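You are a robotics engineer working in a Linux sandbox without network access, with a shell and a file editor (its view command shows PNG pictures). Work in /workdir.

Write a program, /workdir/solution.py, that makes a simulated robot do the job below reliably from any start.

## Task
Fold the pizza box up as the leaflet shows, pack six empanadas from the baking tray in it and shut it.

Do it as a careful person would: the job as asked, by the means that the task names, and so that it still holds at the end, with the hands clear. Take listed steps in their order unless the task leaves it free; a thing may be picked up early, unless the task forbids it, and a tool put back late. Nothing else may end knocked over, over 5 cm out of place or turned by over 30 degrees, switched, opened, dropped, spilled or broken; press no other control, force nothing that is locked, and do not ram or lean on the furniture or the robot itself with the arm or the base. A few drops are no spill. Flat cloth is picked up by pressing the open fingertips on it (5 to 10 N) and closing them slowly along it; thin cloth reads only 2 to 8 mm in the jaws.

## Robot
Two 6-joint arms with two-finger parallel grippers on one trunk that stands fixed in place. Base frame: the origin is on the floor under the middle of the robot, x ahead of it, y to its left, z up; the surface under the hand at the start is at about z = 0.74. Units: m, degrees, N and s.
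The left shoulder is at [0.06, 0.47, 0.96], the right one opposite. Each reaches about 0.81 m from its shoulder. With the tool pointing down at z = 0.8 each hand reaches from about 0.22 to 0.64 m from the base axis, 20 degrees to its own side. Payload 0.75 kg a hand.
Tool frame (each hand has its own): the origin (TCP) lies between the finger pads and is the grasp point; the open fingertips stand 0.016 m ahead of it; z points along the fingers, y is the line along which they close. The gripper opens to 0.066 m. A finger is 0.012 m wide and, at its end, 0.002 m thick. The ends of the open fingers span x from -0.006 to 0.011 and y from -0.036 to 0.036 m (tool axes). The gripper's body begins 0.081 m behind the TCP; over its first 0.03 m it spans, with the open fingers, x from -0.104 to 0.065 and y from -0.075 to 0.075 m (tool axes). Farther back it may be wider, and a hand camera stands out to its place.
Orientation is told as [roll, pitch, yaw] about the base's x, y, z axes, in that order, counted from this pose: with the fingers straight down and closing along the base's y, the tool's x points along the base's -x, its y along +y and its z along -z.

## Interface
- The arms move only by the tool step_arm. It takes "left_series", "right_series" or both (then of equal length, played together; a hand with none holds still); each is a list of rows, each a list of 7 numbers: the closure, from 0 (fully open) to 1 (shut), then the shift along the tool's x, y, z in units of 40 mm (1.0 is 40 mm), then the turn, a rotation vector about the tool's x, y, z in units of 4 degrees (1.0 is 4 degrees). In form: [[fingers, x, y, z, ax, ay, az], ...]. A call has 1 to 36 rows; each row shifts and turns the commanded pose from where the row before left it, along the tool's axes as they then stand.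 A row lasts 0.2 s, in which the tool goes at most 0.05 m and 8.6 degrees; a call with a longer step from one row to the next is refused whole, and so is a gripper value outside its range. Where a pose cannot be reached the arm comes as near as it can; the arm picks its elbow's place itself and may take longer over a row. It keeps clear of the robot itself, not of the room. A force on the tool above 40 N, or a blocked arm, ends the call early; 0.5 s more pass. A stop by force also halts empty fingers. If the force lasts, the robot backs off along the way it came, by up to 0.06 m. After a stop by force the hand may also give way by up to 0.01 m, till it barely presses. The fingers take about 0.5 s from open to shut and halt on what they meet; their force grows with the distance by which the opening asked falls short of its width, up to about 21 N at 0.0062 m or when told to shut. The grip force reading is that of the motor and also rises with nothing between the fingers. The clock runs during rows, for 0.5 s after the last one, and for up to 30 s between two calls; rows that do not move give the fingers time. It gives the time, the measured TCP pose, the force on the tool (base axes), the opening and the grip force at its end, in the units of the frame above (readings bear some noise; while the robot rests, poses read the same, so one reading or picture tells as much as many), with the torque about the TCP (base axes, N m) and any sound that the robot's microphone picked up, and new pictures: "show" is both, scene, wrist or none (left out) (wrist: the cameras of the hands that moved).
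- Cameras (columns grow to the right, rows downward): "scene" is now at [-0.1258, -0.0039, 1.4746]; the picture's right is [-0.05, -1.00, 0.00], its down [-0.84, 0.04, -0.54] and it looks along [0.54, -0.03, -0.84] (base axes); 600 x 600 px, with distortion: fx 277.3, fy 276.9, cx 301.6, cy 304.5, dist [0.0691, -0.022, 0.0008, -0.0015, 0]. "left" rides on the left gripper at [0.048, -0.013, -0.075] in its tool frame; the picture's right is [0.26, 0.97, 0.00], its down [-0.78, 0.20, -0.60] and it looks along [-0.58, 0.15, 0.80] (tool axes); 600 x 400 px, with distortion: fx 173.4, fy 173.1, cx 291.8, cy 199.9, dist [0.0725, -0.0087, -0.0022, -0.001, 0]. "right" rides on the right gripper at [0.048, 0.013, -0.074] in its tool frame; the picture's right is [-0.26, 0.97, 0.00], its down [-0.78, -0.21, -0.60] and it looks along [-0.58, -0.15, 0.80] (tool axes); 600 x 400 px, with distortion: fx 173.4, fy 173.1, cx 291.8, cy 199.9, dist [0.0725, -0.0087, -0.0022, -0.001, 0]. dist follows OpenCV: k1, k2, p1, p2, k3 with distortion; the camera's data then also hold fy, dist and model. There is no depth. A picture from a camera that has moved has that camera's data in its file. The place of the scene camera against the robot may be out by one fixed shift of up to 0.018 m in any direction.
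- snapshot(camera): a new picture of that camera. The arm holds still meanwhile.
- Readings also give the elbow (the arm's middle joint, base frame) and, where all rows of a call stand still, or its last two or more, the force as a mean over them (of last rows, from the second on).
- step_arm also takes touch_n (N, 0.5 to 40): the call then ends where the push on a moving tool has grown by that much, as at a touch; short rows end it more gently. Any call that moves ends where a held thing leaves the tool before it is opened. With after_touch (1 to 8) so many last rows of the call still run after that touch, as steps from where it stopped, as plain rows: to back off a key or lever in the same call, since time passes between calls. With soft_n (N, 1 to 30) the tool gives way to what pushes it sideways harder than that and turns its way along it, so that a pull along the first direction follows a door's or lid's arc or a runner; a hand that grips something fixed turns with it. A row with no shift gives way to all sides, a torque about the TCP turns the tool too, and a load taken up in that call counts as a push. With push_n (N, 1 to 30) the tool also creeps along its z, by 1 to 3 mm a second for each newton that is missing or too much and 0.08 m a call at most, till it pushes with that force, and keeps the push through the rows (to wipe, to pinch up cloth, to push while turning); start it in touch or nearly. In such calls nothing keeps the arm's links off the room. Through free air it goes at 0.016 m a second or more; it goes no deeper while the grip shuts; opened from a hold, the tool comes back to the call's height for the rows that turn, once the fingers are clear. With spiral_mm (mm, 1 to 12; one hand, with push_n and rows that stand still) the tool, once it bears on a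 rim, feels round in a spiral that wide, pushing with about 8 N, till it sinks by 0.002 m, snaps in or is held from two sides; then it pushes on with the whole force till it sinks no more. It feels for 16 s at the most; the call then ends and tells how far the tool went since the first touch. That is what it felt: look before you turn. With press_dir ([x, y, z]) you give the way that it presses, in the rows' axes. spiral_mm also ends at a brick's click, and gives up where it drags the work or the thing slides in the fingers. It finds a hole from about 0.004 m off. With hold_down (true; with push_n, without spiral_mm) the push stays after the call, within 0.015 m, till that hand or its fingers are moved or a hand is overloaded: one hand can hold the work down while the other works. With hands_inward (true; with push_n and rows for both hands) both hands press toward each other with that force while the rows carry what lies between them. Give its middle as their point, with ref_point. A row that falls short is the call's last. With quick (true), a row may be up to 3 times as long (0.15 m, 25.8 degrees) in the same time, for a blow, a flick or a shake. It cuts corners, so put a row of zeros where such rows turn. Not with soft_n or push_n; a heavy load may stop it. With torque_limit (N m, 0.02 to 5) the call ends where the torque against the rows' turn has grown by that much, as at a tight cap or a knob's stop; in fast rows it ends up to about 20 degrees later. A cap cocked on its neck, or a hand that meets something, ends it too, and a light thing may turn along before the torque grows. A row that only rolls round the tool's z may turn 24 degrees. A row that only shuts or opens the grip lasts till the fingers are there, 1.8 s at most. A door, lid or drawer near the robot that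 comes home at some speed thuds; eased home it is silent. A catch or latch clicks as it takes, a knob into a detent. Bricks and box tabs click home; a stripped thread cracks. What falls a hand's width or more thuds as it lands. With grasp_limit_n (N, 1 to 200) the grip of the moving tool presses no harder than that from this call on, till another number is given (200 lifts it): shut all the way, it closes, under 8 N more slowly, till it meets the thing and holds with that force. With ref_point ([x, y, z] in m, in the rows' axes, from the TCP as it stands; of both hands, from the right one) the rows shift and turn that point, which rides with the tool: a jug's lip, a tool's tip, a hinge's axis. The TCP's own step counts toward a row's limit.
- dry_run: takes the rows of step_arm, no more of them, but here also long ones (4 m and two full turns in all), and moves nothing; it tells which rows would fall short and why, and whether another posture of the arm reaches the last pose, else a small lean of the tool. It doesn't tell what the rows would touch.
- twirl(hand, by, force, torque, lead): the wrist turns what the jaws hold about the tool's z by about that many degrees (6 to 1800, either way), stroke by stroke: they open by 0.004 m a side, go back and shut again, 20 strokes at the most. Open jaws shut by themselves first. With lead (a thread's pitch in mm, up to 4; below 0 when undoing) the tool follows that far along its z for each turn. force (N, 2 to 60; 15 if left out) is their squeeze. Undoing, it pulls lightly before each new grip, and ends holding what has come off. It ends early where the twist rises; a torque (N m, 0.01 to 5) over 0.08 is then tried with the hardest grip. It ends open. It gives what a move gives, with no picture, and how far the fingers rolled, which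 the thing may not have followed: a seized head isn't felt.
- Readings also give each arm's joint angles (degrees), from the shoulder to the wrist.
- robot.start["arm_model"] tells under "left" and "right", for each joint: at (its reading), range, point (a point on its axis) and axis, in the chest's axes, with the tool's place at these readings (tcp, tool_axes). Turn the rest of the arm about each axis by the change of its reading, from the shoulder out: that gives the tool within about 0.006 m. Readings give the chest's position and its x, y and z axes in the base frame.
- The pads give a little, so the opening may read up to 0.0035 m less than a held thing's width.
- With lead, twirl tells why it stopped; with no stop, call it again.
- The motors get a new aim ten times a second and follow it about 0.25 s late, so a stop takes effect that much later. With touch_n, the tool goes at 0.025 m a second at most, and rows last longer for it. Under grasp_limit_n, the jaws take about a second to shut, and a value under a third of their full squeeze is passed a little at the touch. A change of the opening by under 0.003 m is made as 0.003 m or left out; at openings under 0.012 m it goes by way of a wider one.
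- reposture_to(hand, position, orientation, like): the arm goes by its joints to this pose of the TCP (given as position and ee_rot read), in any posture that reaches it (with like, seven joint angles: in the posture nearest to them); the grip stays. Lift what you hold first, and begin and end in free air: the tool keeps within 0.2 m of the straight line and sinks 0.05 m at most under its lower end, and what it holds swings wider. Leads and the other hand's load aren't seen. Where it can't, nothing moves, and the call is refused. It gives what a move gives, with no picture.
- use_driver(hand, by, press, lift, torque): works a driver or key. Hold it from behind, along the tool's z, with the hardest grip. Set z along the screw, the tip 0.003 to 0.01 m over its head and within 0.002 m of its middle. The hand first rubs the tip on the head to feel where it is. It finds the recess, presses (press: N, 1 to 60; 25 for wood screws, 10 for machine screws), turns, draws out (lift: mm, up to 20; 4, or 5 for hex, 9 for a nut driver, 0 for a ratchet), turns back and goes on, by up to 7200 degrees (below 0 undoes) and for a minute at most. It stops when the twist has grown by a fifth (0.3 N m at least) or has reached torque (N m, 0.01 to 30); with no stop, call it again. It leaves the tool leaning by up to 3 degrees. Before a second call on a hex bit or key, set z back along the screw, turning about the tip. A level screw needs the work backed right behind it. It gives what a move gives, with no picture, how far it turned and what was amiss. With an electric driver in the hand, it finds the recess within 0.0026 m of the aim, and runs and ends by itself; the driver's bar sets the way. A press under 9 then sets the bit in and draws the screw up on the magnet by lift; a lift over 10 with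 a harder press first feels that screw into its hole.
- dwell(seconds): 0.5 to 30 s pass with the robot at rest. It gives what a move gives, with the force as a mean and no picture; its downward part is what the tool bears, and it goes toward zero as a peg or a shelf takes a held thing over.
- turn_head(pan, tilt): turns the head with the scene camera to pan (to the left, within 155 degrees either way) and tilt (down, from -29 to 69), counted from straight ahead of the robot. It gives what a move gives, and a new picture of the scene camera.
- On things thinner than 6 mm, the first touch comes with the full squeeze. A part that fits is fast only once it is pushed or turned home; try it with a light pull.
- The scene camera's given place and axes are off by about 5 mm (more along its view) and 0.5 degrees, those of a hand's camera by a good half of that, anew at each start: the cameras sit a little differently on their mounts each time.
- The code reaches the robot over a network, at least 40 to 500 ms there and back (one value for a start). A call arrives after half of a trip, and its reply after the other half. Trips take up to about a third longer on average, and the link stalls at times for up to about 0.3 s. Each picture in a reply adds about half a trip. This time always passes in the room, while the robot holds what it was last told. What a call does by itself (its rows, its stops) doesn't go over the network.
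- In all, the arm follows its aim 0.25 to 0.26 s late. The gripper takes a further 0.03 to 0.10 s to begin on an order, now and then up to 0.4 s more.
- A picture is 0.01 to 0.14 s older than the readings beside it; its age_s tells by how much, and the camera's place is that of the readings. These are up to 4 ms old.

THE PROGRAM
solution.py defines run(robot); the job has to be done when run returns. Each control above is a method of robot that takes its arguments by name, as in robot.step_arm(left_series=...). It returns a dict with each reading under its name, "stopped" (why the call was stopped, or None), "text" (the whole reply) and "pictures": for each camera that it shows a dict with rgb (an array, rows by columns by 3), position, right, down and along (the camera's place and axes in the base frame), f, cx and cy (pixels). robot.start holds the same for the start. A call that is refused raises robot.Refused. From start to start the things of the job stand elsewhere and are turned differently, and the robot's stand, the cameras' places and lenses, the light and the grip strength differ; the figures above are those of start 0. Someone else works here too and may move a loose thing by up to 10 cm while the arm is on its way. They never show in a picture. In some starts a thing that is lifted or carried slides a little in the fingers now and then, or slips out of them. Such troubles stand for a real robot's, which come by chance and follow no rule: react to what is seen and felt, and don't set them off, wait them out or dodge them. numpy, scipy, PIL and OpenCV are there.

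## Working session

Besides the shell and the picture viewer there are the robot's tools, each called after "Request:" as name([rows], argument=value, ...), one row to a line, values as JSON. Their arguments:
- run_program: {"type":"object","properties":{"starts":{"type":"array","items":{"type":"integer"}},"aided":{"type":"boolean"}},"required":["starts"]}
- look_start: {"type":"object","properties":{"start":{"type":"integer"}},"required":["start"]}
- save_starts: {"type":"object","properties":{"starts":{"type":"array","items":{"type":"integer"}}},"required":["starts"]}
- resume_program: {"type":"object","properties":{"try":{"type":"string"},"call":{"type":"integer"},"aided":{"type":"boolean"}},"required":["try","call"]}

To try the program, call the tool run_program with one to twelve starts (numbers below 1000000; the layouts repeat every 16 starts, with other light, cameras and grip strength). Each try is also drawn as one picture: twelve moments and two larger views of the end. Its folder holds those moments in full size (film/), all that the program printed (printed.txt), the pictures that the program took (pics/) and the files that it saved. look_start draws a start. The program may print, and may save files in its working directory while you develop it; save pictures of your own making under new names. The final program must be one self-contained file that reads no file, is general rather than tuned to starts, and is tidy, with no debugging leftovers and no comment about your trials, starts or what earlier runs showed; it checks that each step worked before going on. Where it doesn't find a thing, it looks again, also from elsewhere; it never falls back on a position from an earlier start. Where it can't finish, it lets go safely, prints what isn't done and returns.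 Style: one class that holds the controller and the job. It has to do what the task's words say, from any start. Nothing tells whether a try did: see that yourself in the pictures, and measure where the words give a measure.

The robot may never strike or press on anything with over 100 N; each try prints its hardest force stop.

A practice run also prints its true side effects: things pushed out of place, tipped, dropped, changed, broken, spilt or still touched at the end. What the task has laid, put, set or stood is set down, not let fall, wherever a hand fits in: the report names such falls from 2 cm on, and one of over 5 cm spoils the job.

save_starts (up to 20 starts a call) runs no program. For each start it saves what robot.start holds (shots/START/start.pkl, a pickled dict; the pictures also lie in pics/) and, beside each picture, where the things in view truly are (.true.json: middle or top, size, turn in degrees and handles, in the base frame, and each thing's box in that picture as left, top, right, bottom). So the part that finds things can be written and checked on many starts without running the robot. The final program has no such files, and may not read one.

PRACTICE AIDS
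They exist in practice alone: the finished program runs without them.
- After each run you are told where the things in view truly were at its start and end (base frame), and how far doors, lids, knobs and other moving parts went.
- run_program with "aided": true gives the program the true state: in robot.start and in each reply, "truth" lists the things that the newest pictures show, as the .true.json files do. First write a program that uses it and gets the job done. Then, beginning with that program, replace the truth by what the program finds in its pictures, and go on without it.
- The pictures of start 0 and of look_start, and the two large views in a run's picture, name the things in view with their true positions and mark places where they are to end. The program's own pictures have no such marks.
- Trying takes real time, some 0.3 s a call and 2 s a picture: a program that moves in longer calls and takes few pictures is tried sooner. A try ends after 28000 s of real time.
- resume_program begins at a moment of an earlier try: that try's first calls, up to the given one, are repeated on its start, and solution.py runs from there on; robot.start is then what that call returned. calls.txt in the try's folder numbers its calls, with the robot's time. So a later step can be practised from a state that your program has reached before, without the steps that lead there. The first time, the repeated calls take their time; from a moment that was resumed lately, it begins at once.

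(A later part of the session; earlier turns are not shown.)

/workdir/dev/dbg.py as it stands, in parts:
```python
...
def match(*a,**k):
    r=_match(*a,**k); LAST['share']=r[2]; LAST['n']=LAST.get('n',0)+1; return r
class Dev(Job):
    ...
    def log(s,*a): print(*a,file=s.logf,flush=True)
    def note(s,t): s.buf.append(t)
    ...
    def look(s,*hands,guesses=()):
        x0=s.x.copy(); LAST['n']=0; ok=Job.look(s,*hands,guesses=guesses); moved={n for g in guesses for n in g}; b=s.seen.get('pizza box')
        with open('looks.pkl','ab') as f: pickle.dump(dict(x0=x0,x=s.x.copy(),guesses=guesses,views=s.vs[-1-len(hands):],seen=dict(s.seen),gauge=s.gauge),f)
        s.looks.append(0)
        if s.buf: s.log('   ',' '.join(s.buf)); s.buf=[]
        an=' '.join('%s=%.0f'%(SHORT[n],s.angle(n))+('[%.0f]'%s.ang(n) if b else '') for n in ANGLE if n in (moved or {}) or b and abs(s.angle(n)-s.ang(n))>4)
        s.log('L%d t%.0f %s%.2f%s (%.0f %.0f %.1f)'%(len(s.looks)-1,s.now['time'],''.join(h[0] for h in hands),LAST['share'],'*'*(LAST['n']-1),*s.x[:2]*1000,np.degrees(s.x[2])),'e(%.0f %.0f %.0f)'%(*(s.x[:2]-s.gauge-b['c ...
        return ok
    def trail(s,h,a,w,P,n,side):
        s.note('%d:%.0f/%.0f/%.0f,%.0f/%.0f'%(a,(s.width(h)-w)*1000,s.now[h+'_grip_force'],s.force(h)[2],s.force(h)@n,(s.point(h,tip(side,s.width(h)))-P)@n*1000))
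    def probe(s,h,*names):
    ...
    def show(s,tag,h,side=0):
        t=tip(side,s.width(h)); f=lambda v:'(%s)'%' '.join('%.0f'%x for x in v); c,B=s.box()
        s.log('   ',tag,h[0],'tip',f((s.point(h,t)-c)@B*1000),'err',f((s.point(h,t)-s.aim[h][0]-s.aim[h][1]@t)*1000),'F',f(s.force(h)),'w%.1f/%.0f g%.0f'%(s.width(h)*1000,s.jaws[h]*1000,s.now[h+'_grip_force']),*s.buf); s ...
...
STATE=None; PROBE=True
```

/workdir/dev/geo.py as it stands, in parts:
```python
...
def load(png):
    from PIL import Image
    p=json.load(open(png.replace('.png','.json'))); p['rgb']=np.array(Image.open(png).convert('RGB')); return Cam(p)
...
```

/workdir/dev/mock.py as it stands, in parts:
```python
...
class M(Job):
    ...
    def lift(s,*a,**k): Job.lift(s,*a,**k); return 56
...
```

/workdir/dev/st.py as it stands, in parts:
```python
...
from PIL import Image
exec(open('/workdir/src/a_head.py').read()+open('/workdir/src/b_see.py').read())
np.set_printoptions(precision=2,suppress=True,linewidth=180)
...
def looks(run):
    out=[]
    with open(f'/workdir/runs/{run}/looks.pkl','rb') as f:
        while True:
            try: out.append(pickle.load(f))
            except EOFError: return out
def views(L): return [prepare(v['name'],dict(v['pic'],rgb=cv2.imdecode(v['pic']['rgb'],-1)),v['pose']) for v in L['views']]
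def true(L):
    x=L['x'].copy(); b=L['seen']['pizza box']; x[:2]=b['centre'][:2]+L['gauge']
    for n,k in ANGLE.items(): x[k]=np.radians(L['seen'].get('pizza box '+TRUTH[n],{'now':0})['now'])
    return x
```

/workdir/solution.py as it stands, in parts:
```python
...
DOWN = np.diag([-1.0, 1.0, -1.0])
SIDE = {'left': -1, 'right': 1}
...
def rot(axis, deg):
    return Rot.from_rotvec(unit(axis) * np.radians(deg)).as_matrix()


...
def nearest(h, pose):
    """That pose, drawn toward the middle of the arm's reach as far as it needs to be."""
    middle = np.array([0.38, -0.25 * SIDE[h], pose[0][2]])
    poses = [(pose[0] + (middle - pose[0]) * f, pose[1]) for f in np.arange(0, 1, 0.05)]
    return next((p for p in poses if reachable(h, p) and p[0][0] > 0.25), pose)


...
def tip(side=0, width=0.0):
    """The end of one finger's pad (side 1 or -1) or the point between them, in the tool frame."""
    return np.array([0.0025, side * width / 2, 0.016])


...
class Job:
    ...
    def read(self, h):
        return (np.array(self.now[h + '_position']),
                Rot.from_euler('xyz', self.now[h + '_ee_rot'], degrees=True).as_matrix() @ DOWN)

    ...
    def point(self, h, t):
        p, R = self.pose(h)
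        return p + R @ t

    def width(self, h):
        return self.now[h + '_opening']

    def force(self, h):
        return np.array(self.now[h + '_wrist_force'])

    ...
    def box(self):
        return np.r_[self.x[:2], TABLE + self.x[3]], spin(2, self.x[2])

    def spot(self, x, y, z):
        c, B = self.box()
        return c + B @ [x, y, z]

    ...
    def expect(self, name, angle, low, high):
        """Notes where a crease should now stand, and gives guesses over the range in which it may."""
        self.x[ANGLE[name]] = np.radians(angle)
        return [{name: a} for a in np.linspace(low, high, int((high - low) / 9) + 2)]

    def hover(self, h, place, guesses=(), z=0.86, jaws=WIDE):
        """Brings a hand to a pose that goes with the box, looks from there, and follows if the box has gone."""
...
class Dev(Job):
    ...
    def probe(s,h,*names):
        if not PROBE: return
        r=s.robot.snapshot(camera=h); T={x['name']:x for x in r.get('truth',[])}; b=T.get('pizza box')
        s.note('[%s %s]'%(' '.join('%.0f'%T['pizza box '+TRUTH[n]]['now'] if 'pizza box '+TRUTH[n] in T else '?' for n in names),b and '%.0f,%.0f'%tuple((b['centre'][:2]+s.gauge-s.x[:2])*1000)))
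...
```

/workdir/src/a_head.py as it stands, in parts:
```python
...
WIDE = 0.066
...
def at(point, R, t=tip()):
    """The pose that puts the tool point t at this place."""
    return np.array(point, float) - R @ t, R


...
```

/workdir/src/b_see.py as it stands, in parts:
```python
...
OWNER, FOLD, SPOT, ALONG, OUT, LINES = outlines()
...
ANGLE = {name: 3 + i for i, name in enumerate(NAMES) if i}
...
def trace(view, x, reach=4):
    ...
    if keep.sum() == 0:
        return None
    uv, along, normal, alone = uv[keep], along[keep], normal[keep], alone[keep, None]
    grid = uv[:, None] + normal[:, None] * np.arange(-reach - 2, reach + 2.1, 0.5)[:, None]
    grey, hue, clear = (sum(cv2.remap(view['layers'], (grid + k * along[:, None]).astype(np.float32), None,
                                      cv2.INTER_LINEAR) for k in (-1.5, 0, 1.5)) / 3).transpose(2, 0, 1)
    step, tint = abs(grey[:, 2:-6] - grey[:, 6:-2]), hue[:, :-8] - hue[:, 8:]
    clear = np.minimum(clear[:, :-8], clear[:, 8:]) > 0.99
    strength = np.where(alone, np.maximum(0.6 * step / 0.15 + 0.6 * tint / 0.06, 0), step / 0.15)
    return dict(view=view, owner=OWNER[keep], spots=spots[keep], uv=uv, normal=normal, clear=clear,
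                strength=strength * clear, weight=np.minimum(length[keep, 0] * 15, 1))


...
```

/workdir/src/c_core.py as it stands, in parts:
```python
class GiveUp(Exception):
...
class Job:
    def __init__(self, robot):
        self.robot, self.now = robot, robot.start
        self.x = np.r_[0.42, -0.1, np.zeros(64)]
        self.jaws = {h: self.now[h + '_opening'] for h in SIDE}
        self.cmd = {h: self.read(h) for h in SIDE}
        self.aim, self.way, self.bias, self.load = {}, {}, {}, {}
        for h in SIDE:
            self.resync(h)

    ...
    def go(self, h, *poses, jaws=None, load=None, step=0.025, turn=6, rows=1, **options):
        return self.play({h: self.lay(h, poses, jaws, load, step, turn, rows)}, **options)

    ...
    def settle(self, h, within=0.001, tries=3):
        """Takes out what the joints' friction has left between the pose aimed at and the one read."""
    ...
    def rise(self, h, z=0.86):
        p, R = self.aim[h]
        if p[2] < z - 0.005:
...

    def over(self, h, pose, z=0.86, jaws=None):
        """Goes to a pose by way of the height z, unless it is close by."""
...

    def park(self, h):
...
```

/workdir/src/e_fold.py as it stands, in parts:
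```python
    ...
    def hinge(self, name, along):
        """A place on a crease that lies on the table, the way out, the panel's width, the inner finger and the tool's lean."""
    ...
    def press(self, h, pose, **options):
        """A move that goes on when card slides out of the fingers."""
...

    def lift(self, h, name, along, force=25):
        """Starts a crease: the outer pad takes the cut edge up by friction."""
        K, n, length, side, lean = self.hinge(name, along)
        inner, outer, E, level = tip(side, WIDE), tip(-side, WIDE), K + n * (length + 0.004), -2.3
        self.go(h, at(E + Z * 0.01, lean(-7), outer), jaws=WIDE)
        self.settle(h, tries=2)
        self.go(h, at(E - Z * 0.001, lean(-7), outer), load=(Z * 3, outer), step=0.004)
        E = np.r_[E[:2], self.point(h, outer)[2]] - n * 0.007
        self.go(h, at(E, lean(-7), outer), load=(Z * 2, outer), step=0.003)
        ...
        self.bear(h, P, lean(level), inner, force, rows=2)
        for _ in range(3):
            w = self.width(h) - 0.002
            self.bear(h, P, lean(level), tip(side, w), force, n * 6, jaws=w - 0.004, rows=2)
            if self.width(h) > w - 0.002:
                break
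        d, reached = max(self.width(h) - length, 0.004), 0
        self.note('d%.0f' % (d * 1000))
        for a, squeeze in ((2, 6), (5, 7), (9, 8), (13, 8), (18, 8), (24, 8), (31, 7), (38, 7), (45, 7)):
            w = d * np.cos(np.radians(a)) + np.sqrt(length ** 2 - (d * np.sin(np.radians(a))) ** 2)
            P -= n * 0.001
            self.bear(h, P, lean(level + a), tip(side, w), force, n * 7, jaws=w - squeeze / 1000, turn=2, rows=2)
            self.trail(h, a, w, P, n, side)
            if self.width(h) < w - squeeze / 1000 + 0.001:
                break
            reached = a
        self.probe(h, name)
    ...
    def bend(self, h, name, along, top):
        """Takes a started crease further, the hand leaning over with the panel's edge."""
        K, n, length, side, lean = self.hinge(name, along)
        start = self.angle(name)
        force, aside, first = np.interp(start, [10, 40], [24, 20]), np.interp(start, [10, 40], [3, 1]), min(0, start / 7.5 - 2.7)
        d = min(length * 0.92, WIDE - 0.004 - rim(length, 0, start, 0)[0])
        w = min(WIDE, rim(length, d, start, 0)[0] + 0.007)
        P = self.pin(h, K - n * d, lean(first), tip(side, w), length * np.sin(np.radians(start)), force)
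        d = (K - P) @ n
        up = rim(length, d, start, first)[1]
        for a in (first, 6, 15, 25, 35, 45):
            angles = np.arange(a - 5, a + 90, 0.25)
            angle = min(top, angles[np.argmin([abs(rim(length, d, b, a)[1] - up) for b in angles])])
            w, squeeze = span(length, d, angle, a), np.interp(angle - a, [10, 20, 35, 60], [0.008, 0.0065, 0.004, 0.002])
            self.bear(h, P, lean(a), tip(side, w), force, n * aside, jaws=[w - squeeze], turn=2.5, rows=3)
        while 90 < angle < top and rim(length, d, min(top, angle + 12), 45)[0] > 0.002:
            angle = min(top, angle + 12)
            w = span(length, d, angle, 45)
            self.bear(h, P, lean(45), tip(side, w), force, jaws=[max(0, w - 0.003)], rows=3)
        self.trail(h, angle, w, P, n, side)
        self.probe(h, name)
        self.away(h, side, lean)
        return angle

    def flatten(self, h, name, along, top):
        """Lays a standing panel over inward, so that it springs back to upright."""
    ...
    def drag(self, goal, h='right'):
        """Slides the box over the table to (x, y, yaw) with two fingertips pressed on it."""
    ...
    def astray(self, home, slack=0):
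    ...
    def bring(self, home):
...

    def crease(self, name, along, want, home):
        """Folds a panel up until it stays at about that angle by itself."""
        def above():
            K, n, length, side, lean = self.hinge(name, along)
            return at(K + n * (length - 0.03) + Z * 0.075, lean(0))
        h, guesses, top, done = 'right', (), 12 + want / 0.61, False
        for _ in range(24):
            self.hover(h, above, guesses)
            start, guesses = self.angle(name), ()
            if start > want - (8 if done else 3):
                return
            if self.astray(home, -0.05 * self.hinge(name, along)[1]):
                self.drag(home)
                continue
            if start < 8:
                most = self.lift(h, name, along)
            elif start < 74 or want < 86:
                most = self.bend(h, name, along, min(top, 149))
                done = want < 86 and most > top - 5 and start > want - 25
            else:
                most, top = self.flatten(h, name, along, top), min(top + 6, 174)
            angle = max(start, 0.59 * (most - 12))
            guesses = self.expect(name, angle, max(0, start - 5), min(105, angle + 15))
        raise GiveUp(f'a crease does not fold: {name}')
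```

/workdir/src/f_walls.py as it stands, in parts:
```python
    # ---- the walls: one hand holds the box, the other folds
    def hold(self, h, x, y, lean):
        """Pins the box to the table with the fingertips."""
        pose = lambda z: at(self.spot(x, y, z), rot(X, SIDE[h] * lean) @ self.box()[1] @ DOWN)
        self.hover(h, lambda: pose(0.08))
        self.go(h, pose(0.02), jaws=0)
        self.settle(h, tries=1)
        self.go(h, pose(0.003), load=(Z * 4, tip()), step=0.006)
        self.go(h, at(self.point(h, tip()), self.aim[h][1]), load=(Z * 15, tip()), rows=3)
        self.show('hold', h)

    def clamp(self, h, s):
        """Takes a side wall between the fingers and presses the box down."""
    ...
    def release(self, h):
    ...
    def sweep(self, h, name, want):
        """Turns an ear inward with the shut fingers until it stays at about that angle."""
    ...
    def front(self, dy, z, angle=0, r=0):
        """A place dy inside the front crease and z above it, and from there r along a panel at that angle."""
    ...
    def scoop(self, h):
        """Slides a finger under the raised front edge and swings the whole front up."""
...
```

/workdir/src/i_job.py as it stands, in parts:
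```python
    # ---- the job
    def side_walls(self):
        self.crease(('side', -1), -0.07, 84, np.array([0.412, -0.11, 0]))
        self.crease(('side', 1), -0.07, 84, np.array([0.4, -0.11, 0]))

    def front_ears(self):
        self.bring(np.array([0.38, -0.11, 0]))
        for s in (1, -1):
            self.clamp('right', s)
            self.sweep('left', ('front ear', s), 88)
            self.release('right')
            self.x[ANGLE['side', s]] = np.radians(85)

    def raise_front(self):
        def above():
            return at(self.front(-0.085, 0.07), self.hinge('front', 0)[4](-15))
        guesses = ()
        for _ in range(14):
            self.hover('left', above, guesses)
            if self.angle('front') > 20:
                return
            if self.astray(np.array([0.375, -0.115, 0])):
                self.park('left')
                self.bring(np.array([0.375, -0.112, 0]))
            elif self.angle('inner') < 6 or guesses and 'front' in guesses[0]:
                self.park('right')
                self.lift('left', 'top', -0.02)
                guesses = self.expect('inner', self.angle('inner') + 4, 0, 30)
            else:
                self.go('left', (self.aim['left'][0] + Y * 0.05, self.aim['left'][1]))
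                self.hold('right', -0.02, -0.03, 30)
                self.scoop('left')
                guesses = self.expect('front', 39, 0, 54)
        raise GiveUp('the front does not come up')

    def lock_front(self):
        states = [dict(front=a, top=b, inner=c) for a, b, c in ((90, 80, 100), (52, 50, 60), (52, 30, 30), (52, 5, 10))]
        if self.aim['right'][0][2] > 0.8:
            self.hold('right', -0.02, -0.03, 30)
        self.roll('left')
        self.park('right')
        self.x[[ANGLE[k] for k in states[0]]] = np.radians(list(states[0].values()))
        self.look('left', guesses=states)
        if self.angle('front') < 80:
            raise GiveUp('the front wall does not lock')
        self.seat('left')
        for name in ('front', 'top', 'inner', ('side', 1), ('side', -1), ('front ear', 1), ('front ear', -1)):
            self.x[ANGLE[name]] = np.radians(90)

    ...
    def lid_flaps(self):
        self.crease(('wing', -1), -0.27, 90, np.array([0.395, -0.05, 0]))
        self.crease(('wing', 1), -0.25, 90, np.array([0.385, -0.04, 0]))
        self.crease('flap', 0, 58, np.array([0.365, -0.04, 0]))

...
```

View /workdir/pics/a.png

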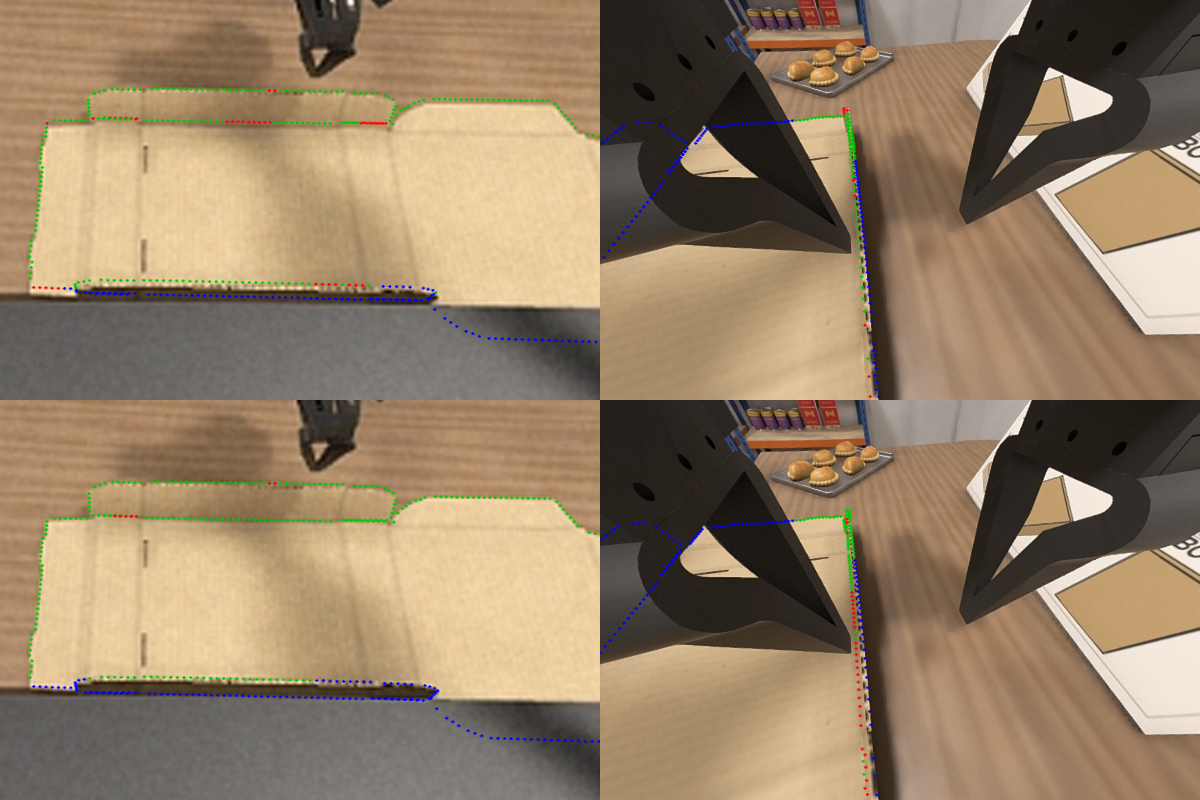

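```bash
cd /workdir; python3 - <<'E'
p='src/b_see.py'; s=open(p).read()
s=s.replace("""step / 0.15)
    return dict(view""","""step / 0.15)
    faint = (FOLD & inside)[keep]
    strength[faint] = np.hypot(strength[faint], 0.4)
    return dict(view""").replace("weight=np.minimum(length[keep, 0] * 15, 1))","weight=np.minimum(length[keep, 0] * 15, 1) * np.where(faint, 0.6, 1))")
open(p,'w').write(s)
p='dev/dbg.py'; s=open(p).read()
s=s.replace("""s.note('%d:%.0f/%.0f/%.0f,%.0f/%.0f'%(a,(s.width(h)-w)*1000,s.now[h+'_grip_force'],s.force(h)[2],s.force(h)@n,(s.point(h,tip(side,s.width(h)))-P)@n*1000))""",
"""T=s.point(h,tip(side,s.width(h))); s.note('%d:%.0f/%.0f/%.0f,%.0f/%.0f,z%.1f'%(a,(s.width(h)-w)*1000,s.now[h+'_grip_force'],s.force(h)[2],s.force(h)@n,(T-P)@n*1000,(T[2]-s.box()[0][2])*1000))""")
s=s.replace("pickle.dump(dict(x0=x0,","pickle.dump(dict(time=s.now['time'],x0=x0,")
open(p,'w').write(s)
p='src/e_fold.py'; s=open(p).read()
s=s.replace("""jaws=[w - squeeze], turn=2.5, rows=3)
""","""jaws=[w - squeeze], turn=2.5, rows=3)
            self.trail(h, angle, w, P, n, side)
""")
open(p,'w').write(s)
E
cat > mk.sh <<'E'
#!/bin/bash
# usage: mk.sh [test file [run mark]]
cd /workdir; cat src/[a-y]_*.py > solution.py
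if [ -z "$1" ]; then sed -i -E '/^ *self\.(show|note|trail|probe|spotted)\(/d' solution.py; cat src/z_run.py >> solution.py; else cat dev/dbg.py >> solution.py
if [ -n "$2" ]; then python3 - "$2" "$3" <<'P'
import json,sys,re,glob,pickle
d=glob.glob('/workdir/runs/%s'%sys.argv[1])[0]; m=sys.argv[2]
if m[0]=='L':
    f=open(d+'/looks.pkl','rb')
    for _ in range(int(m[1:])+1): L=pickle.load(f)
    st=dict(x=L['x'].tolist(),gauge=L['gauge'].tolist()); t=L.get('time',0)
else: st=json.load(open(d+'/states.json'))[m]; t=st.pop('time')
open('/workdir/solution.py','a').write('STATE=%r\n'%st)
print(d,t,[l[:60] for l in open(d+'/calls.txt') if l.split()[1:2]==['%.1f'%t]])
P
fi; cat $1 >> solution.py; fi
python3 -c "import ast;ast.parse(open('/workdir/solution.py').read())"
E
cat > dev/t5.py <<'E'
from st import *
def relook(L,x0,V,G):
    spread=np.r_[0.012,0.012,0.04,0,np.where(x0[4:18]>0.1,0.03,0),np.zeros(48)]
    return match(V,x0,np.diag(spread**2),G)
if __name__=='__main__':
  for run in sys.argv[1:]:
    out=[]; t0=time.time()
    for i,L in enumerate(looks(run)):
        xt=true(L); G=L.get('guesses') or [{n:a} for n,(lo,hi) in (L.get('moved') or {}).items() for a in np.linspace(lo,hi,int((hi-lo)/9)+2)]
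        if not G or xt[4:18].min()<-0.25 or np.linalg.norm(xt[:2]-L['x'][:2])>0.025: continue
        x0=L['x0'].copy(); k=[ANGLE[n] for n in G[0]]; x0[4:18]=np.maximum(xt[4:18],0); x0[k]=L['x0'][k]
        x,_,sh=relook(L,x0,views(L),G); out.append('%d:%s(%.0f,%.0f)'%(i,''.join('%.0f%+.0f'%(np.degrees(xt[j]),np.degrees(x[j]-xt[j])) for j in k),*(x[:2]-xt[:2])*1000))
    print(run,'%.1fs'%((time.time()-t0)/len(out)),' '.join(out))
E
cd dev; python3 t5.py 074_start21 074_start23 073_start5 073_start12 072_start12 072_start5; cd ..
cat > dev/t2x.py <<'E'
def run(robot):
    s=Dev(robot,STATE); s.bend('right',('side',-1),-0.07,149); s.look('right')
E
./mk.sh dev/t2x.py 074_start23 L3
```

```text
074_start21 0.6s 1:20-4(2,1) 2:40-2(1,0) 3:78-5(4,0) 5:83-1(-1,-0) 8:4+1(-1,-0) 9:23+1(-1,-0) 10:42-1(-1,0) 11:77+4(1,-0) 15:87-1(-1,1) 18:85-2(-1,-0) 19:91-0(0,-0)
074_start23 0.4s 2:4+1(0,0) 3:7-0(0,1)
073_start5 0.6s 1:1-0(1,-1) 2:3-2(0,-1) 3:26-2(2,-0) 4:43-1(1,-1) 6:76-0(3,-0) 7:81-0(-0,-2) 8:81-1(2,-0) 9:84+1(-2,-2) 11:85-1(-1,-2) 12:87-1(-1,-2)
073_start12 0.6s 2:2+1(0,-1) 3:4-1(0,-2) 4:4+0(1,-1) 5:29-1(2,-1) 6:48-1(0,-0) 7:77-6(4,-3) 9:82-0(-1,-3) 10:85+0(-2,-2) 11:85-4(3,-1) 13:88-1(0,-1)
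072_start12 0.7s 2:4-1(0,-1) 3:5-1(1,-1) 5:24+1(-0,-1) 6:38+1(2,-1) 8:72+4(-5,-5) 10:76-0(-1,-2) 11:76+7(-7,-2) 13:81-0(-2,-2) 15:83-0(-1,-2)
072_start5 0.7s 3:-0-1(1,-1) 5:1-1(0,-1) 7:21-4(2,1) 9:35+3(0,-2) 11:70+3(2,-1) 13:71+9(-5,-2) 14:71-1(1,-1) 16:76+5(-2,-2) 17:76+2(-1,-1)
/workdir/runs/074_start23 0 []
```

Request:
resume_program(try="runs/074_start23", call=103, aided=true)

```text
start 23: the program ran to its end; ended at 175 s after 19 calls; force stops 1, the hardest at 40 N; side effects: pizza box is still touched; picture: runs/075_start23/film.png
truly, at the start (base frame, m): pizza box middle [0.38, -0.15, 0.741], turned -180.0 degrees; empanada middle [0.4, 0.216, 0.757], turned -8.0 degrees; pizza box inside top [0.38, -0.152, 0.743], turned -180.0 degrees; empanada middle [0.485, 0.199, 0.757], turned 174.0 degrees; empanada middle [0.5, 0.273, 0.757], turned 163.0 degrees; empanada middle [0.316, 0.233, 0.757], turned 161.0 degrees; empanada middle [0.331, 0.307, 0.757], turned -15.0 degrees; empanada middle [0.416, 0.29, 0.757], turned 171.0 degrees; pizza box front wall middle [0.38, -0.014, 0.741], turned to -0.0 degrees (shut 90.0, open 0.0); pizza box wall top middle [0.38, 0.014, 0.741], turned to 0.0 degrees (shut 90.0, open 0.0); pizza box right front ear middle [0.249, -0.013, 0.741], turned to -0.0 degrees (shut 90.0, open 0.0); pizza box inner wall middle [0.38, 0.041, 0.741], turned to 0.0 degrees (shut 90.0, open 0.0); pizza box right side middle [0.249, -0.15, 0.741], turned to 0.0 degrees (shut 90.0, open 0.0); pizza box left front ear middle [0.511, -0.013, 0.741], turned to -0.0 degrees (shut 90.0, open 0.0); baking tray middle [0.408, 0.253, 0.746], turned 78.0 degrees; pizza box left side middle [0.511, -0.15, 0.741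], turned to 0.0 degrees (shut 90.0, open 0.0)
truly, at the end (base frame, m): pizza box middle [0.389, -0.112, 0.905], turned 178.0 degrees; empanada middle [0.4, 0.216, 0.757], turned -8.0 degrees; pizza box inside top [0.388, -0.113, 0.906], turned 178.0 degrees; empanada middle [0.485, 0.199, 0.757], turned 174.0 degrees; empanada middle [0.5, 0.273, 0.757], turned 163.0 degrees; empanada middle [0.316, 0.233, 0.757], turned 161.0 degrees; empanada middle [0.331, 0.307, 0.757], turned -15.0 degrees; empanada middle [0.416, 0.29, 0.757], turned 171.0 degrees; pizza box right side middle [0.307, -0.109, 0.805], turned to 23.1 degrees (shut 90.0, open 0.0); pizza box right back ear middle [0.305, -0.245, 0.803], turned to 0.2 degrees (shut 90.0, open 0.0); pizza box back wall middle [0.388, -0.248, 0.902], turned to -3.0 degrees (shut 90.0, open 0.0); pizza box right front ear middle [0.309, 0.029, 0.807], turned to 0.1 degrees (shut 90.0, open 0.0); pizza box right lid wing middle [0.325, -0.379, 0.794], turned to 0.1 degrees (shut 90.0, open 0.0); pizza box lid middle [0.395, -0.378, 0.894], turned to -2.2 degrees (shut 90.0, open 0.0); pizza box front wall middle [0.391, 0.025, 0.907], turned to 0.4 degrees (shut 90.0, open 0.0); pizza box left side middle [0.465, -0.115, 1.012], turned to 0.2 degrees (shut 90.0, open 0.0)
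truly, parts that move: pizza box front wall turns from 90 (shut) to 0 (open) degrees: -0 at the start, -0 to 0.5 on the way, 0.4 at the end; pizza box wall top turns from 90 (shut) to 0 (open) degrees: 0 at the start, 0 to 0 on the way, -0 at the end; pizza box right front ear turns from 90 (shut) to 0 (open) degrees: -0 at the start, -0 to 0.1 on the way, 0.1 at the end; pizza box inner wall turns from 90 (shut) to 0 (open) degrees: 0 at the start, 0 to 0 on the way, 0 at the end; pizza box right side turns from 90 (shut) to 0 (open) degrees: 0 at the start, 0 to 52.3 on the way, 23.1 at the end; pizza box left front ear turns from 90 (shut) to 0 (open) degrees: -0 at the start, -0 to -0 on the way, -0 at the end; pizza box left side turns from 90 (shut) to 0 (open) degrees: 0 at the start, 0 to 0.2 on the way, 0.2 at the end; pizza box back wall turns from 90 (shut) to 0 (open) degrees: -0 at the start, -3 to 0.5 on the way, -3 at the end
```

```bash
cd /workdir; cut -c1-500 runs/075_start23/log.txt; python3 - <<'E'
from PIL import Image
import glob
fs=sorted(glob.glob('/workdir/runs/075_start23/pics/*right.png')); print(fs)
ims=[Image.open(f).rotate(180).crop((120,100,480,340)).resize((720,480)) for f in fs[-2:]]
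W=Image.new('RGB',(1440,480)); [W.paste(i,(720*k,0)) for k,i in enumerate(ims)]; W.save('/workdir/pics/a.png')
E
```

```text
    8:-1/22/27,9/0,z3.7 17:-1/19/31,10/0,z3.8 29:-4/10/30,11/3,z3.8 41:-4/6/30,9/3,z4.0 53:-4/6/29,10/3,z4.6 >>['slip'] 65:-8/0/11,-4/4,z4.2 65:-8/0/11,-4/4,z4.2 [23 6,-1]
L0 t174 r0.12* (426 -111 -1.1) e(32 0 1) s-=8[23]
['/workdir/runs/075_start23/pics/126_right.png', '/workdir/runs/075_start23/pics/142_right.png', '/workdir/runs/075_start23/pics/148_right.png']
```

View /workdir/pics/a.png

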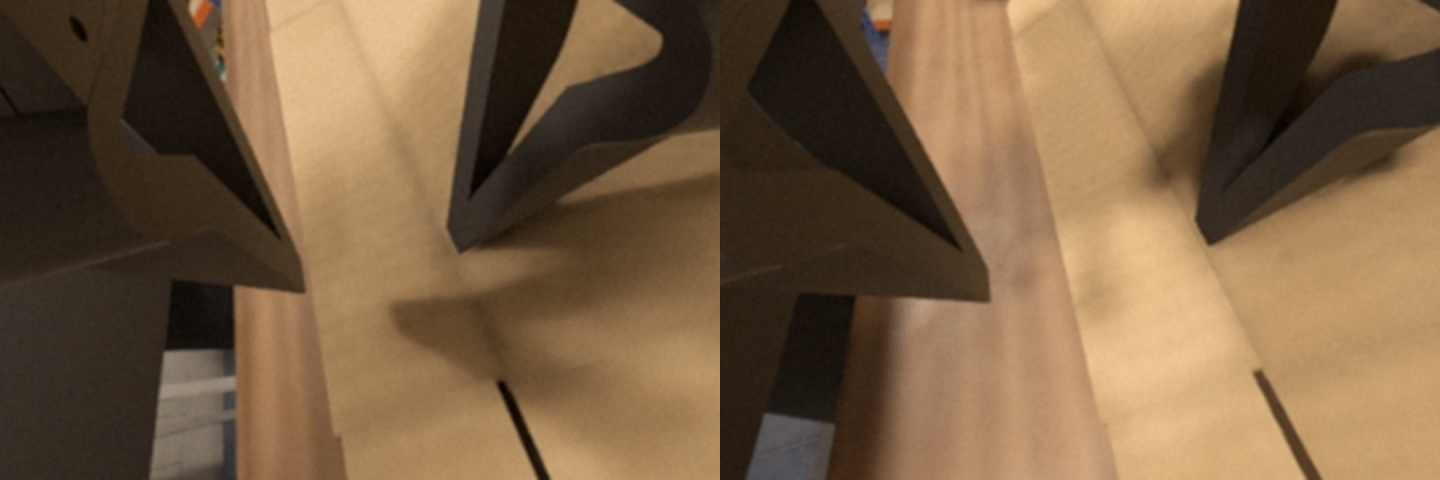

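```bash
cd /workdir; cat > dev/t2x.py <<'E'
class D2(Dev):
    def tr(s,tag,h,side):
        r=s.robot.snapshot(camera=h); T={x['name']:x for x in r.get('truth',[])}; b=T.get('pizza box',{}); s.show(tag,h,side); s.log('      ',b.get('centre'),b.get('tilt'),T.get('pizza box right side',{}).get('now'))
    def away(self, h, side, lean):
        t, R = tip(side, self.width(h)), self.aim[h][1]
        P, wide = self.point(h, t), tip(side, WIDE)
        self.tr('a0',h,side)
        self.press(h, at(P + Z * 0.003, R, t), rows=3); self.tr('a1',h,side)
        self.press(h, at(P + Z * 0.01, R, wide), jaws=[WIDE], step=0.004, rows=3); self.tr('a2',h,side)
        for f in (0.2,0.5,1):
            self.go(h, at(P + Z * (0.01+0.06*f), lean(45*(1-f)), wide)); self.tr('a3',h,side)
def run(robot):
    s=D2(robot,STATE); s.bend('right',('side',-1),-0.07,149)
E
./mk.sh dev/t2x.py 074_start23 L3
```

```text
/workdir/runs/074_start23 0 []
```

Request:
resume_program(try="runs/074_start23", call=103, aided=true)

```text
start 23: the program ran to its end; ended at 178 s after 26 calls; force stops 0; side effects: none; picture: runs/076_start23/film.png
truly, at the start (base frame, m): pizza box middle [0.38, -0.15, 0.741], turned -180.0 degrees; empanada middle [0.4, 0.216, 0.757], turned -8.0 degrees; pizza box inside top [0.38, -0.152, 0.743], turned -180.0 degrees; empanada middle [0.485, 0.199, 0.757], turned 174.0 degrees; empanada middle [0.5, 0.273, 0.757], turned 163.0 degrees; empanada middle [0.316, 0.233, 0.757], turned 161.0 degrees; empanada middle [0.331, 0.307, 0.757], turned -15.0 degrees; empanada middle [0.416, 0.29, 0.757], turned 171.0 degrees; pizza box front wall middle [0.38, -0.014, 0.741], turned to -0.0 degrees (shut 90.0, open 0.0); pizza box wall top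 middle [0.38, 0.014, 0.741], turned to 0.0 degrees (shut 90.0, open 0.0); pizza box right front ear middle [0.249, -0.013, 0.741], turned to -0.0 degrees (shut 90.0, open 0.0); pizza box inner wall middle [0.38, 0.041, 0.741], turned to 0.0 degrees (shut 90.0, open 0.0); pizza box right side middle [0.249, -0.15, 0.741], turned to 0.0 degrees (shut 90.0, open 0.0); pizza box left front ear middle [0.511, -0.013, 0.741], turned to -0.0 degrees (shut 90.0, open 0.0); baking tray middle [0.408, 0.253, 0.746], turned 78.0 degrees; pizza box left side middle [0.511, -0.15, 0.741], turned to 0.0 degrees (shut 90.0, open 0.0)
truly, at the end (base frame, m): pizza box middle [0.432, -0.113, 0.742], turned 179.0 degrees; empanada middle [0.4, 0.216, 0.757], turned -8.0 degrees; empanada middle [0.485, 0.199, 0.757], turned 174.0 degrees; empanada middle [0.5, 0.273, 0.757], turned 163.0 degrees; empanada middle [0.316, 0.233, 0.757], turned 161.0 degrees; empanada middle [0.331, 0.307, 0.757], turned -15.0 degrees; empanada middle [0.416, 0.29, 0.757], turned 171.0 degrees; pizza box right side middle [0.303, -0.112, 0.752], turned to 24.0 degrees (shut 90.0, open 0.0); pizza box right back ear middle [0.302, -0.247, 0.752], turned to 0.2 degrees (shut 90.0, open 0.0); pizza box back wall middle [0.43, -0.25, 0.742], turned to -0.0 degrees (shut 90.0, open 0.0); pizza box right front ear middle [0.305, 0.026, 0.752], turned to 0.1 degrees (shut 90.0, open 0.0); pizza box right lid wing middle [0.307, -0.382, 0.742], turned to 0.0 degrees (shut 90.0, open 0.0); pizza box lid middle [0.429, -0.381, 0.741], turned to 0.0 degrees (shut 90.0, open 0.0); pizza box front wall middle [0.434, 0.023, 0.742], turned to 0.4 degrees (shut 90.0, open 0.0); pizza box wall top middle [0.435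, 0.051, 0.742], turned to -0.1 degrees (shut 90.0, open 0.0); pizza box left side middle [0.564, -0.115, 0.742], turned to 0.1 degrees (shut 90.0, open 0.0)
truly, parts that move: pizza box front wall turns from 90 (shut) to 0 (open) degrees: -0 at the start, -0 to 0.9 on the way, 0.4 at the end; pizza box wall top turns from 90 (shut) to 0 (open) degrees: 0 at the start, -0.1 to 0 on the way, -0.1 at the end; pizza box right front ear turns from 90 (shut) to 0 (open) degrees: -0 at the start, -0 to 0.1 on the way, 0.1 at the end; pizza box inner wall turns from 90 (shut) to 0 (open) degrees: 0 at the start, 0 to 0 on the way, 0 at the end; pizza box right side turns from 90 (shut) to 0 (open) degrees: 0 at the start, 0 to 53.2 on the way, 24 at the end; pizza box left front ear turns from 90 (shut) to 0 (open) degrees: -0 at the start, -0 to -0 on the way, -0 at the end; pizza box left side turns from 90 (shut) to 0 (open) degrees: 0 at the start, 0 to 0.1 on the way, 0.1 at the end; pizza box right back ear turns from 90 (shut) to 0 (open) degrees: 0.2 at the start, 0.2 to 0.2 on the way, 0.2 at the end
```

```bash
cd /workdir; cut -c1-500 runs/076_start23/log.txt; python3 - <<'E'
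from PIL import Image
import glob
fs=sorted(glob.glob('/workdir/runs/076_start23/pics/*right.png'))
ims=[Image.open(f).rotate(180).crop((200,40,560,320)).resize((468,364)) for f in fs[-6:]]
W=Image.new('RGB',(1404,728)); [W.paste(i,(468*(k%3),364*(k//3))) for k,i in enumerate(ims)]; W.save('/workdir/pics/a.png')
E
```

```text
    a0 r tip (-97 -72 5) err (-2 -1 -1) F (-12 -4 19) w47.8/50 g0 8:-1/21/27,7/1,z3.5 18:-1/19/31,8/0,z3.5 29:-4/7/28,9/3,z3.7 42:-4/8/26,8/3,z4.2 55:-4/7/26,9/3,z4.7 >>['slip'] 67:-8/0/19,12/5,z4.8 67:-8/0/19,12/5,z4.8 [24 8,-2]
       [0.43, -0.114, 0.741] 0 24.0
    a1 r tip (-92 -70 12) err (4 2 5) F (9 8 -6) w49.9/50 g0
       [0.432, -0.113, 0.742] 0 24.0
    a2 r tip (-93 -69 21) err (5 3 6) F (10 7 -6) w65.9/66 g0
       [0.432, -0.113, 0.742] 0 24.0
    a3 r tip (-93 -69 34) err (4 3 8) F (10 6 -5) w65.9/66 g0
       [0.432, -0.113, 0.742] 0 24.0
    a3 r tip (-95 -68 52) err (2 3 7) F (8 7 -4) w65.9/66 g0
       [0.432, -0.113, 0.742] 0 24.0
    a3 r tip (-95 -69 82) err (2 2 7) F (7 7 -3) w65.9/66 g0
       [0.432, -0.113, 0.742] 0 24.0
```

View /workdir/pics/a.png

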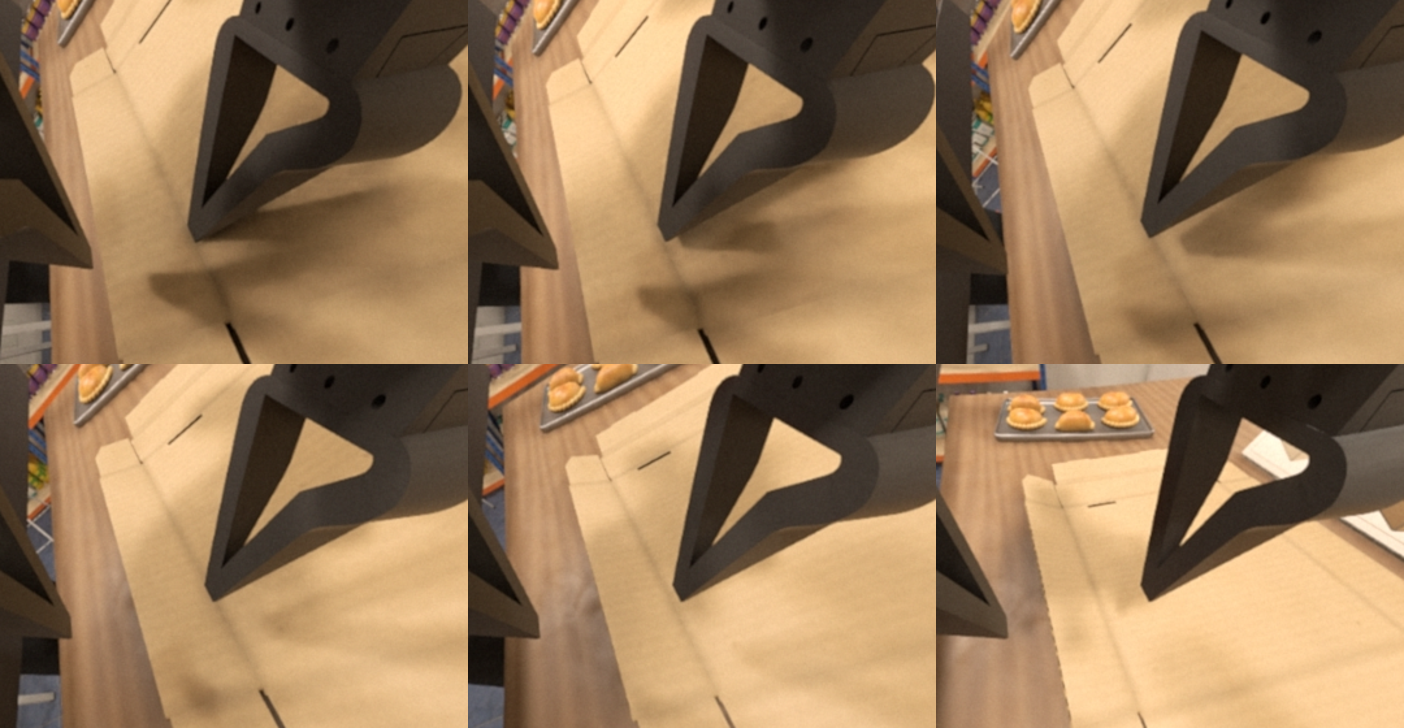

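```bash
cd /workdir; python3 - <<'E'
p='src/e_fold.py'; s=open(p).read()
old=s[s.index("    def away(self"):s.index("    def lift(self")]
new='''    def away(self, h, side, lean):
        t, R = tip(side, self.width(h)), self.aim[h][1]
        P, wide = self.point(h, t), tip(side, WIDE)
        self.pinched = at(P + Z * 0.002, R, wide)
        P = P - R[:, 2] * 0.003
        self.press(h, at(P, R, t), rows=3)
        self.press(h, at(P + Z * 0.007, R, wide), jaws=[WIDE], step=0.004, rows=3)
        self.go(h, at(P + Z * 0.07, lean(0), wide))

    def free(self, h, other):
        """Lays the blank back and pulls out a fingertip that has wedged in a crease."""
        p, R = self.pinched
        self.go(h, (p + Z * 0.06, R), (p, R), step=0.012)
        self.pin_box(other, -0.03, 0.085, 35)
        self.go(h, (p - R[:, 2] * 0.03, R), (p - R[:, 2] * 0.03 + Z * 0.08, R), step=0.005)
        self.probe(h, ('side', -1))
        self.park(other)

'''
s=s.replace(old,new)
s=s.replace(", (31, 7), (38, 7), (45, 7)):",", (31, 7), (38, 6)):")
s=s.replace("for a in (first, 6, 15, 25, 35, 45):","for a in (first, 6, 15, 25, 35, 45)[:5 + (start > 16)]:")
s=s.replace("""            self.trail(h, angle, w, P, n, side)
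        while 90""","""        while 90""")
s=s[:s.index("    def crease(self")]+'''    def crease(self, name, along, want, home):
        """Folds a panel up until it stays at about that angle by itself."""
        parts = ('top', 'inner') if name == 'top' else (name,)

        def above():
            K, n, length, side, lean = self.hinge(name, along)
            return at(K + n * (length * np.cos(self.x[ANGLE[name]]) - 0.04) + Z * 0.08, lean(0))
        h, guesses, top, firm = 'right', (), 12 + want / 0.61, False
        for _ in range(24):
            self.over(h, nearest(h, above()), jaws=WIDE)
            if not self.look(h, guesses=guesses):
                if guesses:
                    self.free(h, 'left')
                self.hover(h, above, guesses)
            start, guesses = sum(map(self.angle, parts)), ()
            if start > want - (10 if firm else 3 if want < 70 else -3):
                return
            if self.astray(home, -0.05 * self.hinge(name, along)[1]):
                self.drag(home)
                continue
            if start < 8:
                most = self.lift(h, name, along)
            elif start < 72 or name[0] != 'wing':
                most = self.bend(h, name, along, min(top, 149))
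                firm = most > top - 3 and start > want - 22
            else:
                most, top = self.flatten(h, name, along, top + 8), min(top + 4, 168)
                firm = True
            angle = max(start, 0.59 * (most - 12 * len(parts)))
            for part in parts:
                guesses = self.expect(part, *np.array([angle, max(0, start - 5), min(105, angle + 15)]) / len(parts))
            guesses = [dict.fromkeys(parts, *guess.values()) for guess in guesses]
        raise GiveUp(f'a crease does not fold: {name}')
'''
open(p,'w').write(s)

p='src/f_walls.py'; s=open(p).read()
old=s[s.index("    def hold(self"):s.index("        self.settle(h, tries=1)\n        self.go(h, pose(0.003)")]
new='''    def hold(self, h, x, y, lean):
        self.hover(h, lambda: at(self.spot(x, y, 0.08), rot(X, SIDE[h] * lean) @ self.box()[1] @ DOWN))
        self.pin_box(h, x, y, lean)

    def pin_box(self, h, x, y, lean):
        """Presses the box on the table with the shut fingers, leaning away from the other hand."""
        pose = lambda z: at(self.spot(x, y, z), rot(X, SIDE[h] * lean) @ self.box()[1] @ DOWN)
        self.over(h, pose(0.02), jaws=0)
'''
s=s.replace(old,new); open(p,'w').write(s)

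p='src/c_core.py'; s=open(p).read()
s=s.replace("        self.aim, self.way, self.bias, self.load = {}, {}, {}, {}\n","        self.aim, self.way, self.bias, self.load = {}, {}, {}, {}\n        self.pinched = None\n")
open(p,'w').write(s)

p='src/i_job.py'; s=open(p).read()
old=s[s.index("    def side_walls"):s.index("    def lock_front")]
new='''    def side_walls(self):
        self.crease(('side', -1), 0, 83, np.array([0.412, -0.175, 0]))
        self.crease(('side', 1), 0, 83, np.array([0.4, -0.175, 0]))

    def front_edge(self):
        self.crease('top', -0.02, 9, np.array([0.37, -0.18, 0]))
        self.bring(np.array([0.378, -0.113, 0]))

    def front_ears(self):
        self.front_edge()
        for s in (1, -1):
            self.clamp('right', s)
            self.sweep('left', ('front ear', s), 88)
            self.release('right')
            self.x[ANGLE['side', s]] = np.radians(83)

    def raise_front(self):
        for attempt in range(3):
            self.park('left')
            if attempt:
                self.x[[ANGLE['top'], ANGLE['inner']]] = 0
                self.front_edge()
            self.bring(np.array([0.375, -0.115, 0]))
            self.hold('right', -0.02, -0.03, 30)
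            self.hover('left', lambda: at(self.front(-0.085, 0.08), self.hinge('front', 0)[4](-25)))
            self.scoop('left')
            self.look('left', guesses=self.expect('front', 39, 0, 54))
            if self.angle('front') > 20:
                return
            self.rise('right')
        raise GiveUp('the front does not come up')

'''
s=s.replace(old,new)
s=s.replace("""        if self.aim['right'][0][2] > 0.8:
            self.hold('right', -0.02, -0.03, 30)
""","")
s=s.replace("-0.27, 90,","-0.27, 91,").replace("-0.25, 90,","-0.25, 91,")
open(p,'w').write(s)
E
sed -i "s/if start > want - (10 if firm else 3 if want < 70 else -3):/if start > want - (7 if firm else 3 if want < 70 else -3):/" src/e_fold.py
python3 dev/mock.py 0
cat > dev/t2x.py <<'E'
class D2(Dev):
    def away(self, h, side, lean):
        t, R = tip(side, self.width(h)), self.aim[h][1]
        P, wide = self.point(h, t), tip(side, WIDE)
        self.pinched = at(P + Z * 0.002, R, wide)
        self.press(h, at(P + Z * 0.003, R, t), rows=3)
        self.press(h, at(P + Z * 0.01, R, wide), jaws=[WIDE], step=0.004, rows=3)
        self.go(h, at(P + Z * 0.07, lean(0), wide))
def run(robot):
    s=D2(robot,STATE); s.bend('right',('side',-1),-0.07,149)
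    if not s.look('right',guesses=s.expect(('side',-1),25,0,50)):
        s.free('right','left'); s.look('right',guesses=s.expect(('side',-1),25,0,50))
E
./mk.sh dev/t2x.py 074_start23 L3; sed -i 's/\[:5 + (start > 16)\]//' solution.py
```

```text
0 calls 648 rows 2711 pics 123
   front_ears>sweep near 0.168
/workdir/runs/074_start23 0 []
```

Request:
resume_program(try="runs/074_start23", call=103, aided=true)

```text
start 23: the program ran to its end; ended at 173 s after 19 calls; force stops 0; side effects: none; picture: runs/077_start23/film.png
truly, at the start (base frame, m): pizza box middle [0.38, -0.15, 0.741], turned -180.0 degrees; empanada middle [0.4, 0.216, 0.757], turned -8.0 degrees; pizza box inside top [0.38, -0.152, 0.743], turned -180.0 degrees; empanada middle [0.485, 0.199, 0.757], turned 174.0 degrees; empanada middle [0.5, 0.273, 0.757], turned 163.0 degrees; empanada middle [0.316, 0.233, 0.757], turned 161.0 degrees; empanada middle [0.331, 0.307, 0.757], turned -15.0 degrees; empanada middle [0.416, 0.29, 0.757], turned 171.0 degrees; pizza box front wall middle [0.38, -0.014, 0.741], turned to -0.0 degrees (shut 90.0, open 0.0); pizza box wall top middle [0.38, 0.014, 0.741], turned to 0.0 degrees (shut 90.0, open 0.0); pizza box right front ear middle [0.249, -0.013, 0.741], turned to -0.0 degrees (shut 90.0, open 0.0); pizza box inner wall middle [0.38, 0.041, 0.741], turned to 0.0 degrees (shut 90.0, open 0.0); pizza box right side middle [0.249, -0.15, 0.741], turned to 0.0 degrees (shut 90.0, open 0.0); pizza box left front ear middle [0.511, -0.013, 0.741], turned to -0.0 degrees (shut 90.0, open 0.0); baking tray middle [0.408, 0.253, 0.746], turned 78.0 degrees; pizza box left side middle [0.511, -0.15, 0.741], turned to 0.0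 degrees (shut 90.0, open 0.0)
truly, at the end (base frame, m): pizza box middle [0.431, -0.113, 0.741], turned 179.0 degrees; empanada middle [0.4, 0.216, 0.757], turned -8.0 degrees; empanada middle [0.485, 0.199, 0.757], turned 174.0 degrees; empanada middle [0.5, 0.273, 0.757], turned 163.0 degrees; empanada middle [0.316, 0.233, 0.757], turned 161.0 degrees; empanada middle [0.331, 0.307, 0.757], turned -15.0 degrees; empanada middle [0.416, 0.29, 0.757], turned 171.0 degrees; pizza box right side middle [0.302, -0.11, 0.752], turned to 24.1 degrees (shut 90.0, open 0.0); pizza box right back ear middle [0.3, -0.246, 0.752], turned to 0.2 degrees (shut 90.0, open 0.0); pizza box back wall middle [0.428, -0.249, 0.742], turned to 0.1 degrees (shut 90.0, open 0.0); pizza box right front ear middle [0.305, 0.028, 0.752], turned to 0.1 degrees (shut 90.0, open 0.0); pizza box right lid wing middle [0.304, -0.381, 0.742], turned to 0.0 degrees (shut 90.0, open 0.0); pizza box front wall middle [0.434, 0.024, 0.742], turned to 0.4 degrees (shut 90.0, open 0.0); pizza box lid middle [0.426, -0.38, 0.742], turned to -0.2 degrees (shut 90.0, open 0.0); pizza box wall top middle [0.435, 0.052, 0.742], turned to -0.1 degrees (shut 90.0, open 0.0); pizza box left side middle [0.562, -0.115, 0.742], turned to 0.1 degrees (shut 90.0, open 0.0)
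truly, parts that move: pizza box front wall turns from 90 (shut) to 0 (open) degrees: -0 at the start, -0 to 0.4 on the way, 0.4 at the end; pizza box wall top turns from 90 (shut) to 0 (open) degrees: 0 at the start, -0.1 to 0 on the way, -0.1 at the end; pizza box right front ear turns from 90 (shut) to 0 (open) degrees: -0 at the start, -0 to 0.1 on the way, 0.1 at the end; pizza box inner wall turns from 90 (shut) to 0 (open) degrees: 0 at the start, 0 to 0 on the way, 0 at the end; pizza box right side turns from 90 (shut) to 0 (open) degrees: 0 at the start, 0 to 53.3 on the way, 24.1 at the end; pizza box left front ear turns from 90 (shut) to 0 (open) degrees: -0 at the start, -0 to -0 on the way, -0 at the end; pizza box left side turns from 90 (shut) to 0 (open) degrees: 0 at the start, 0 to 0.1 on the way, 0.1 at the end; pizza box right back ear turns from 90 (shut) to 0 (open) degrees: 0.2 at the start, 0.2 to 0.2 on the way, 0.2 at the end
```

```bash
cd /workdir; cut -c1-500 runs/077_start23/log.txt
```

```text
    66:-8/0/25,9/6,z4.8 [24 7,-1]
L0 t173 r0.70 (437 -110 -1.1) e(1 2 -0) s-=24[24]
```

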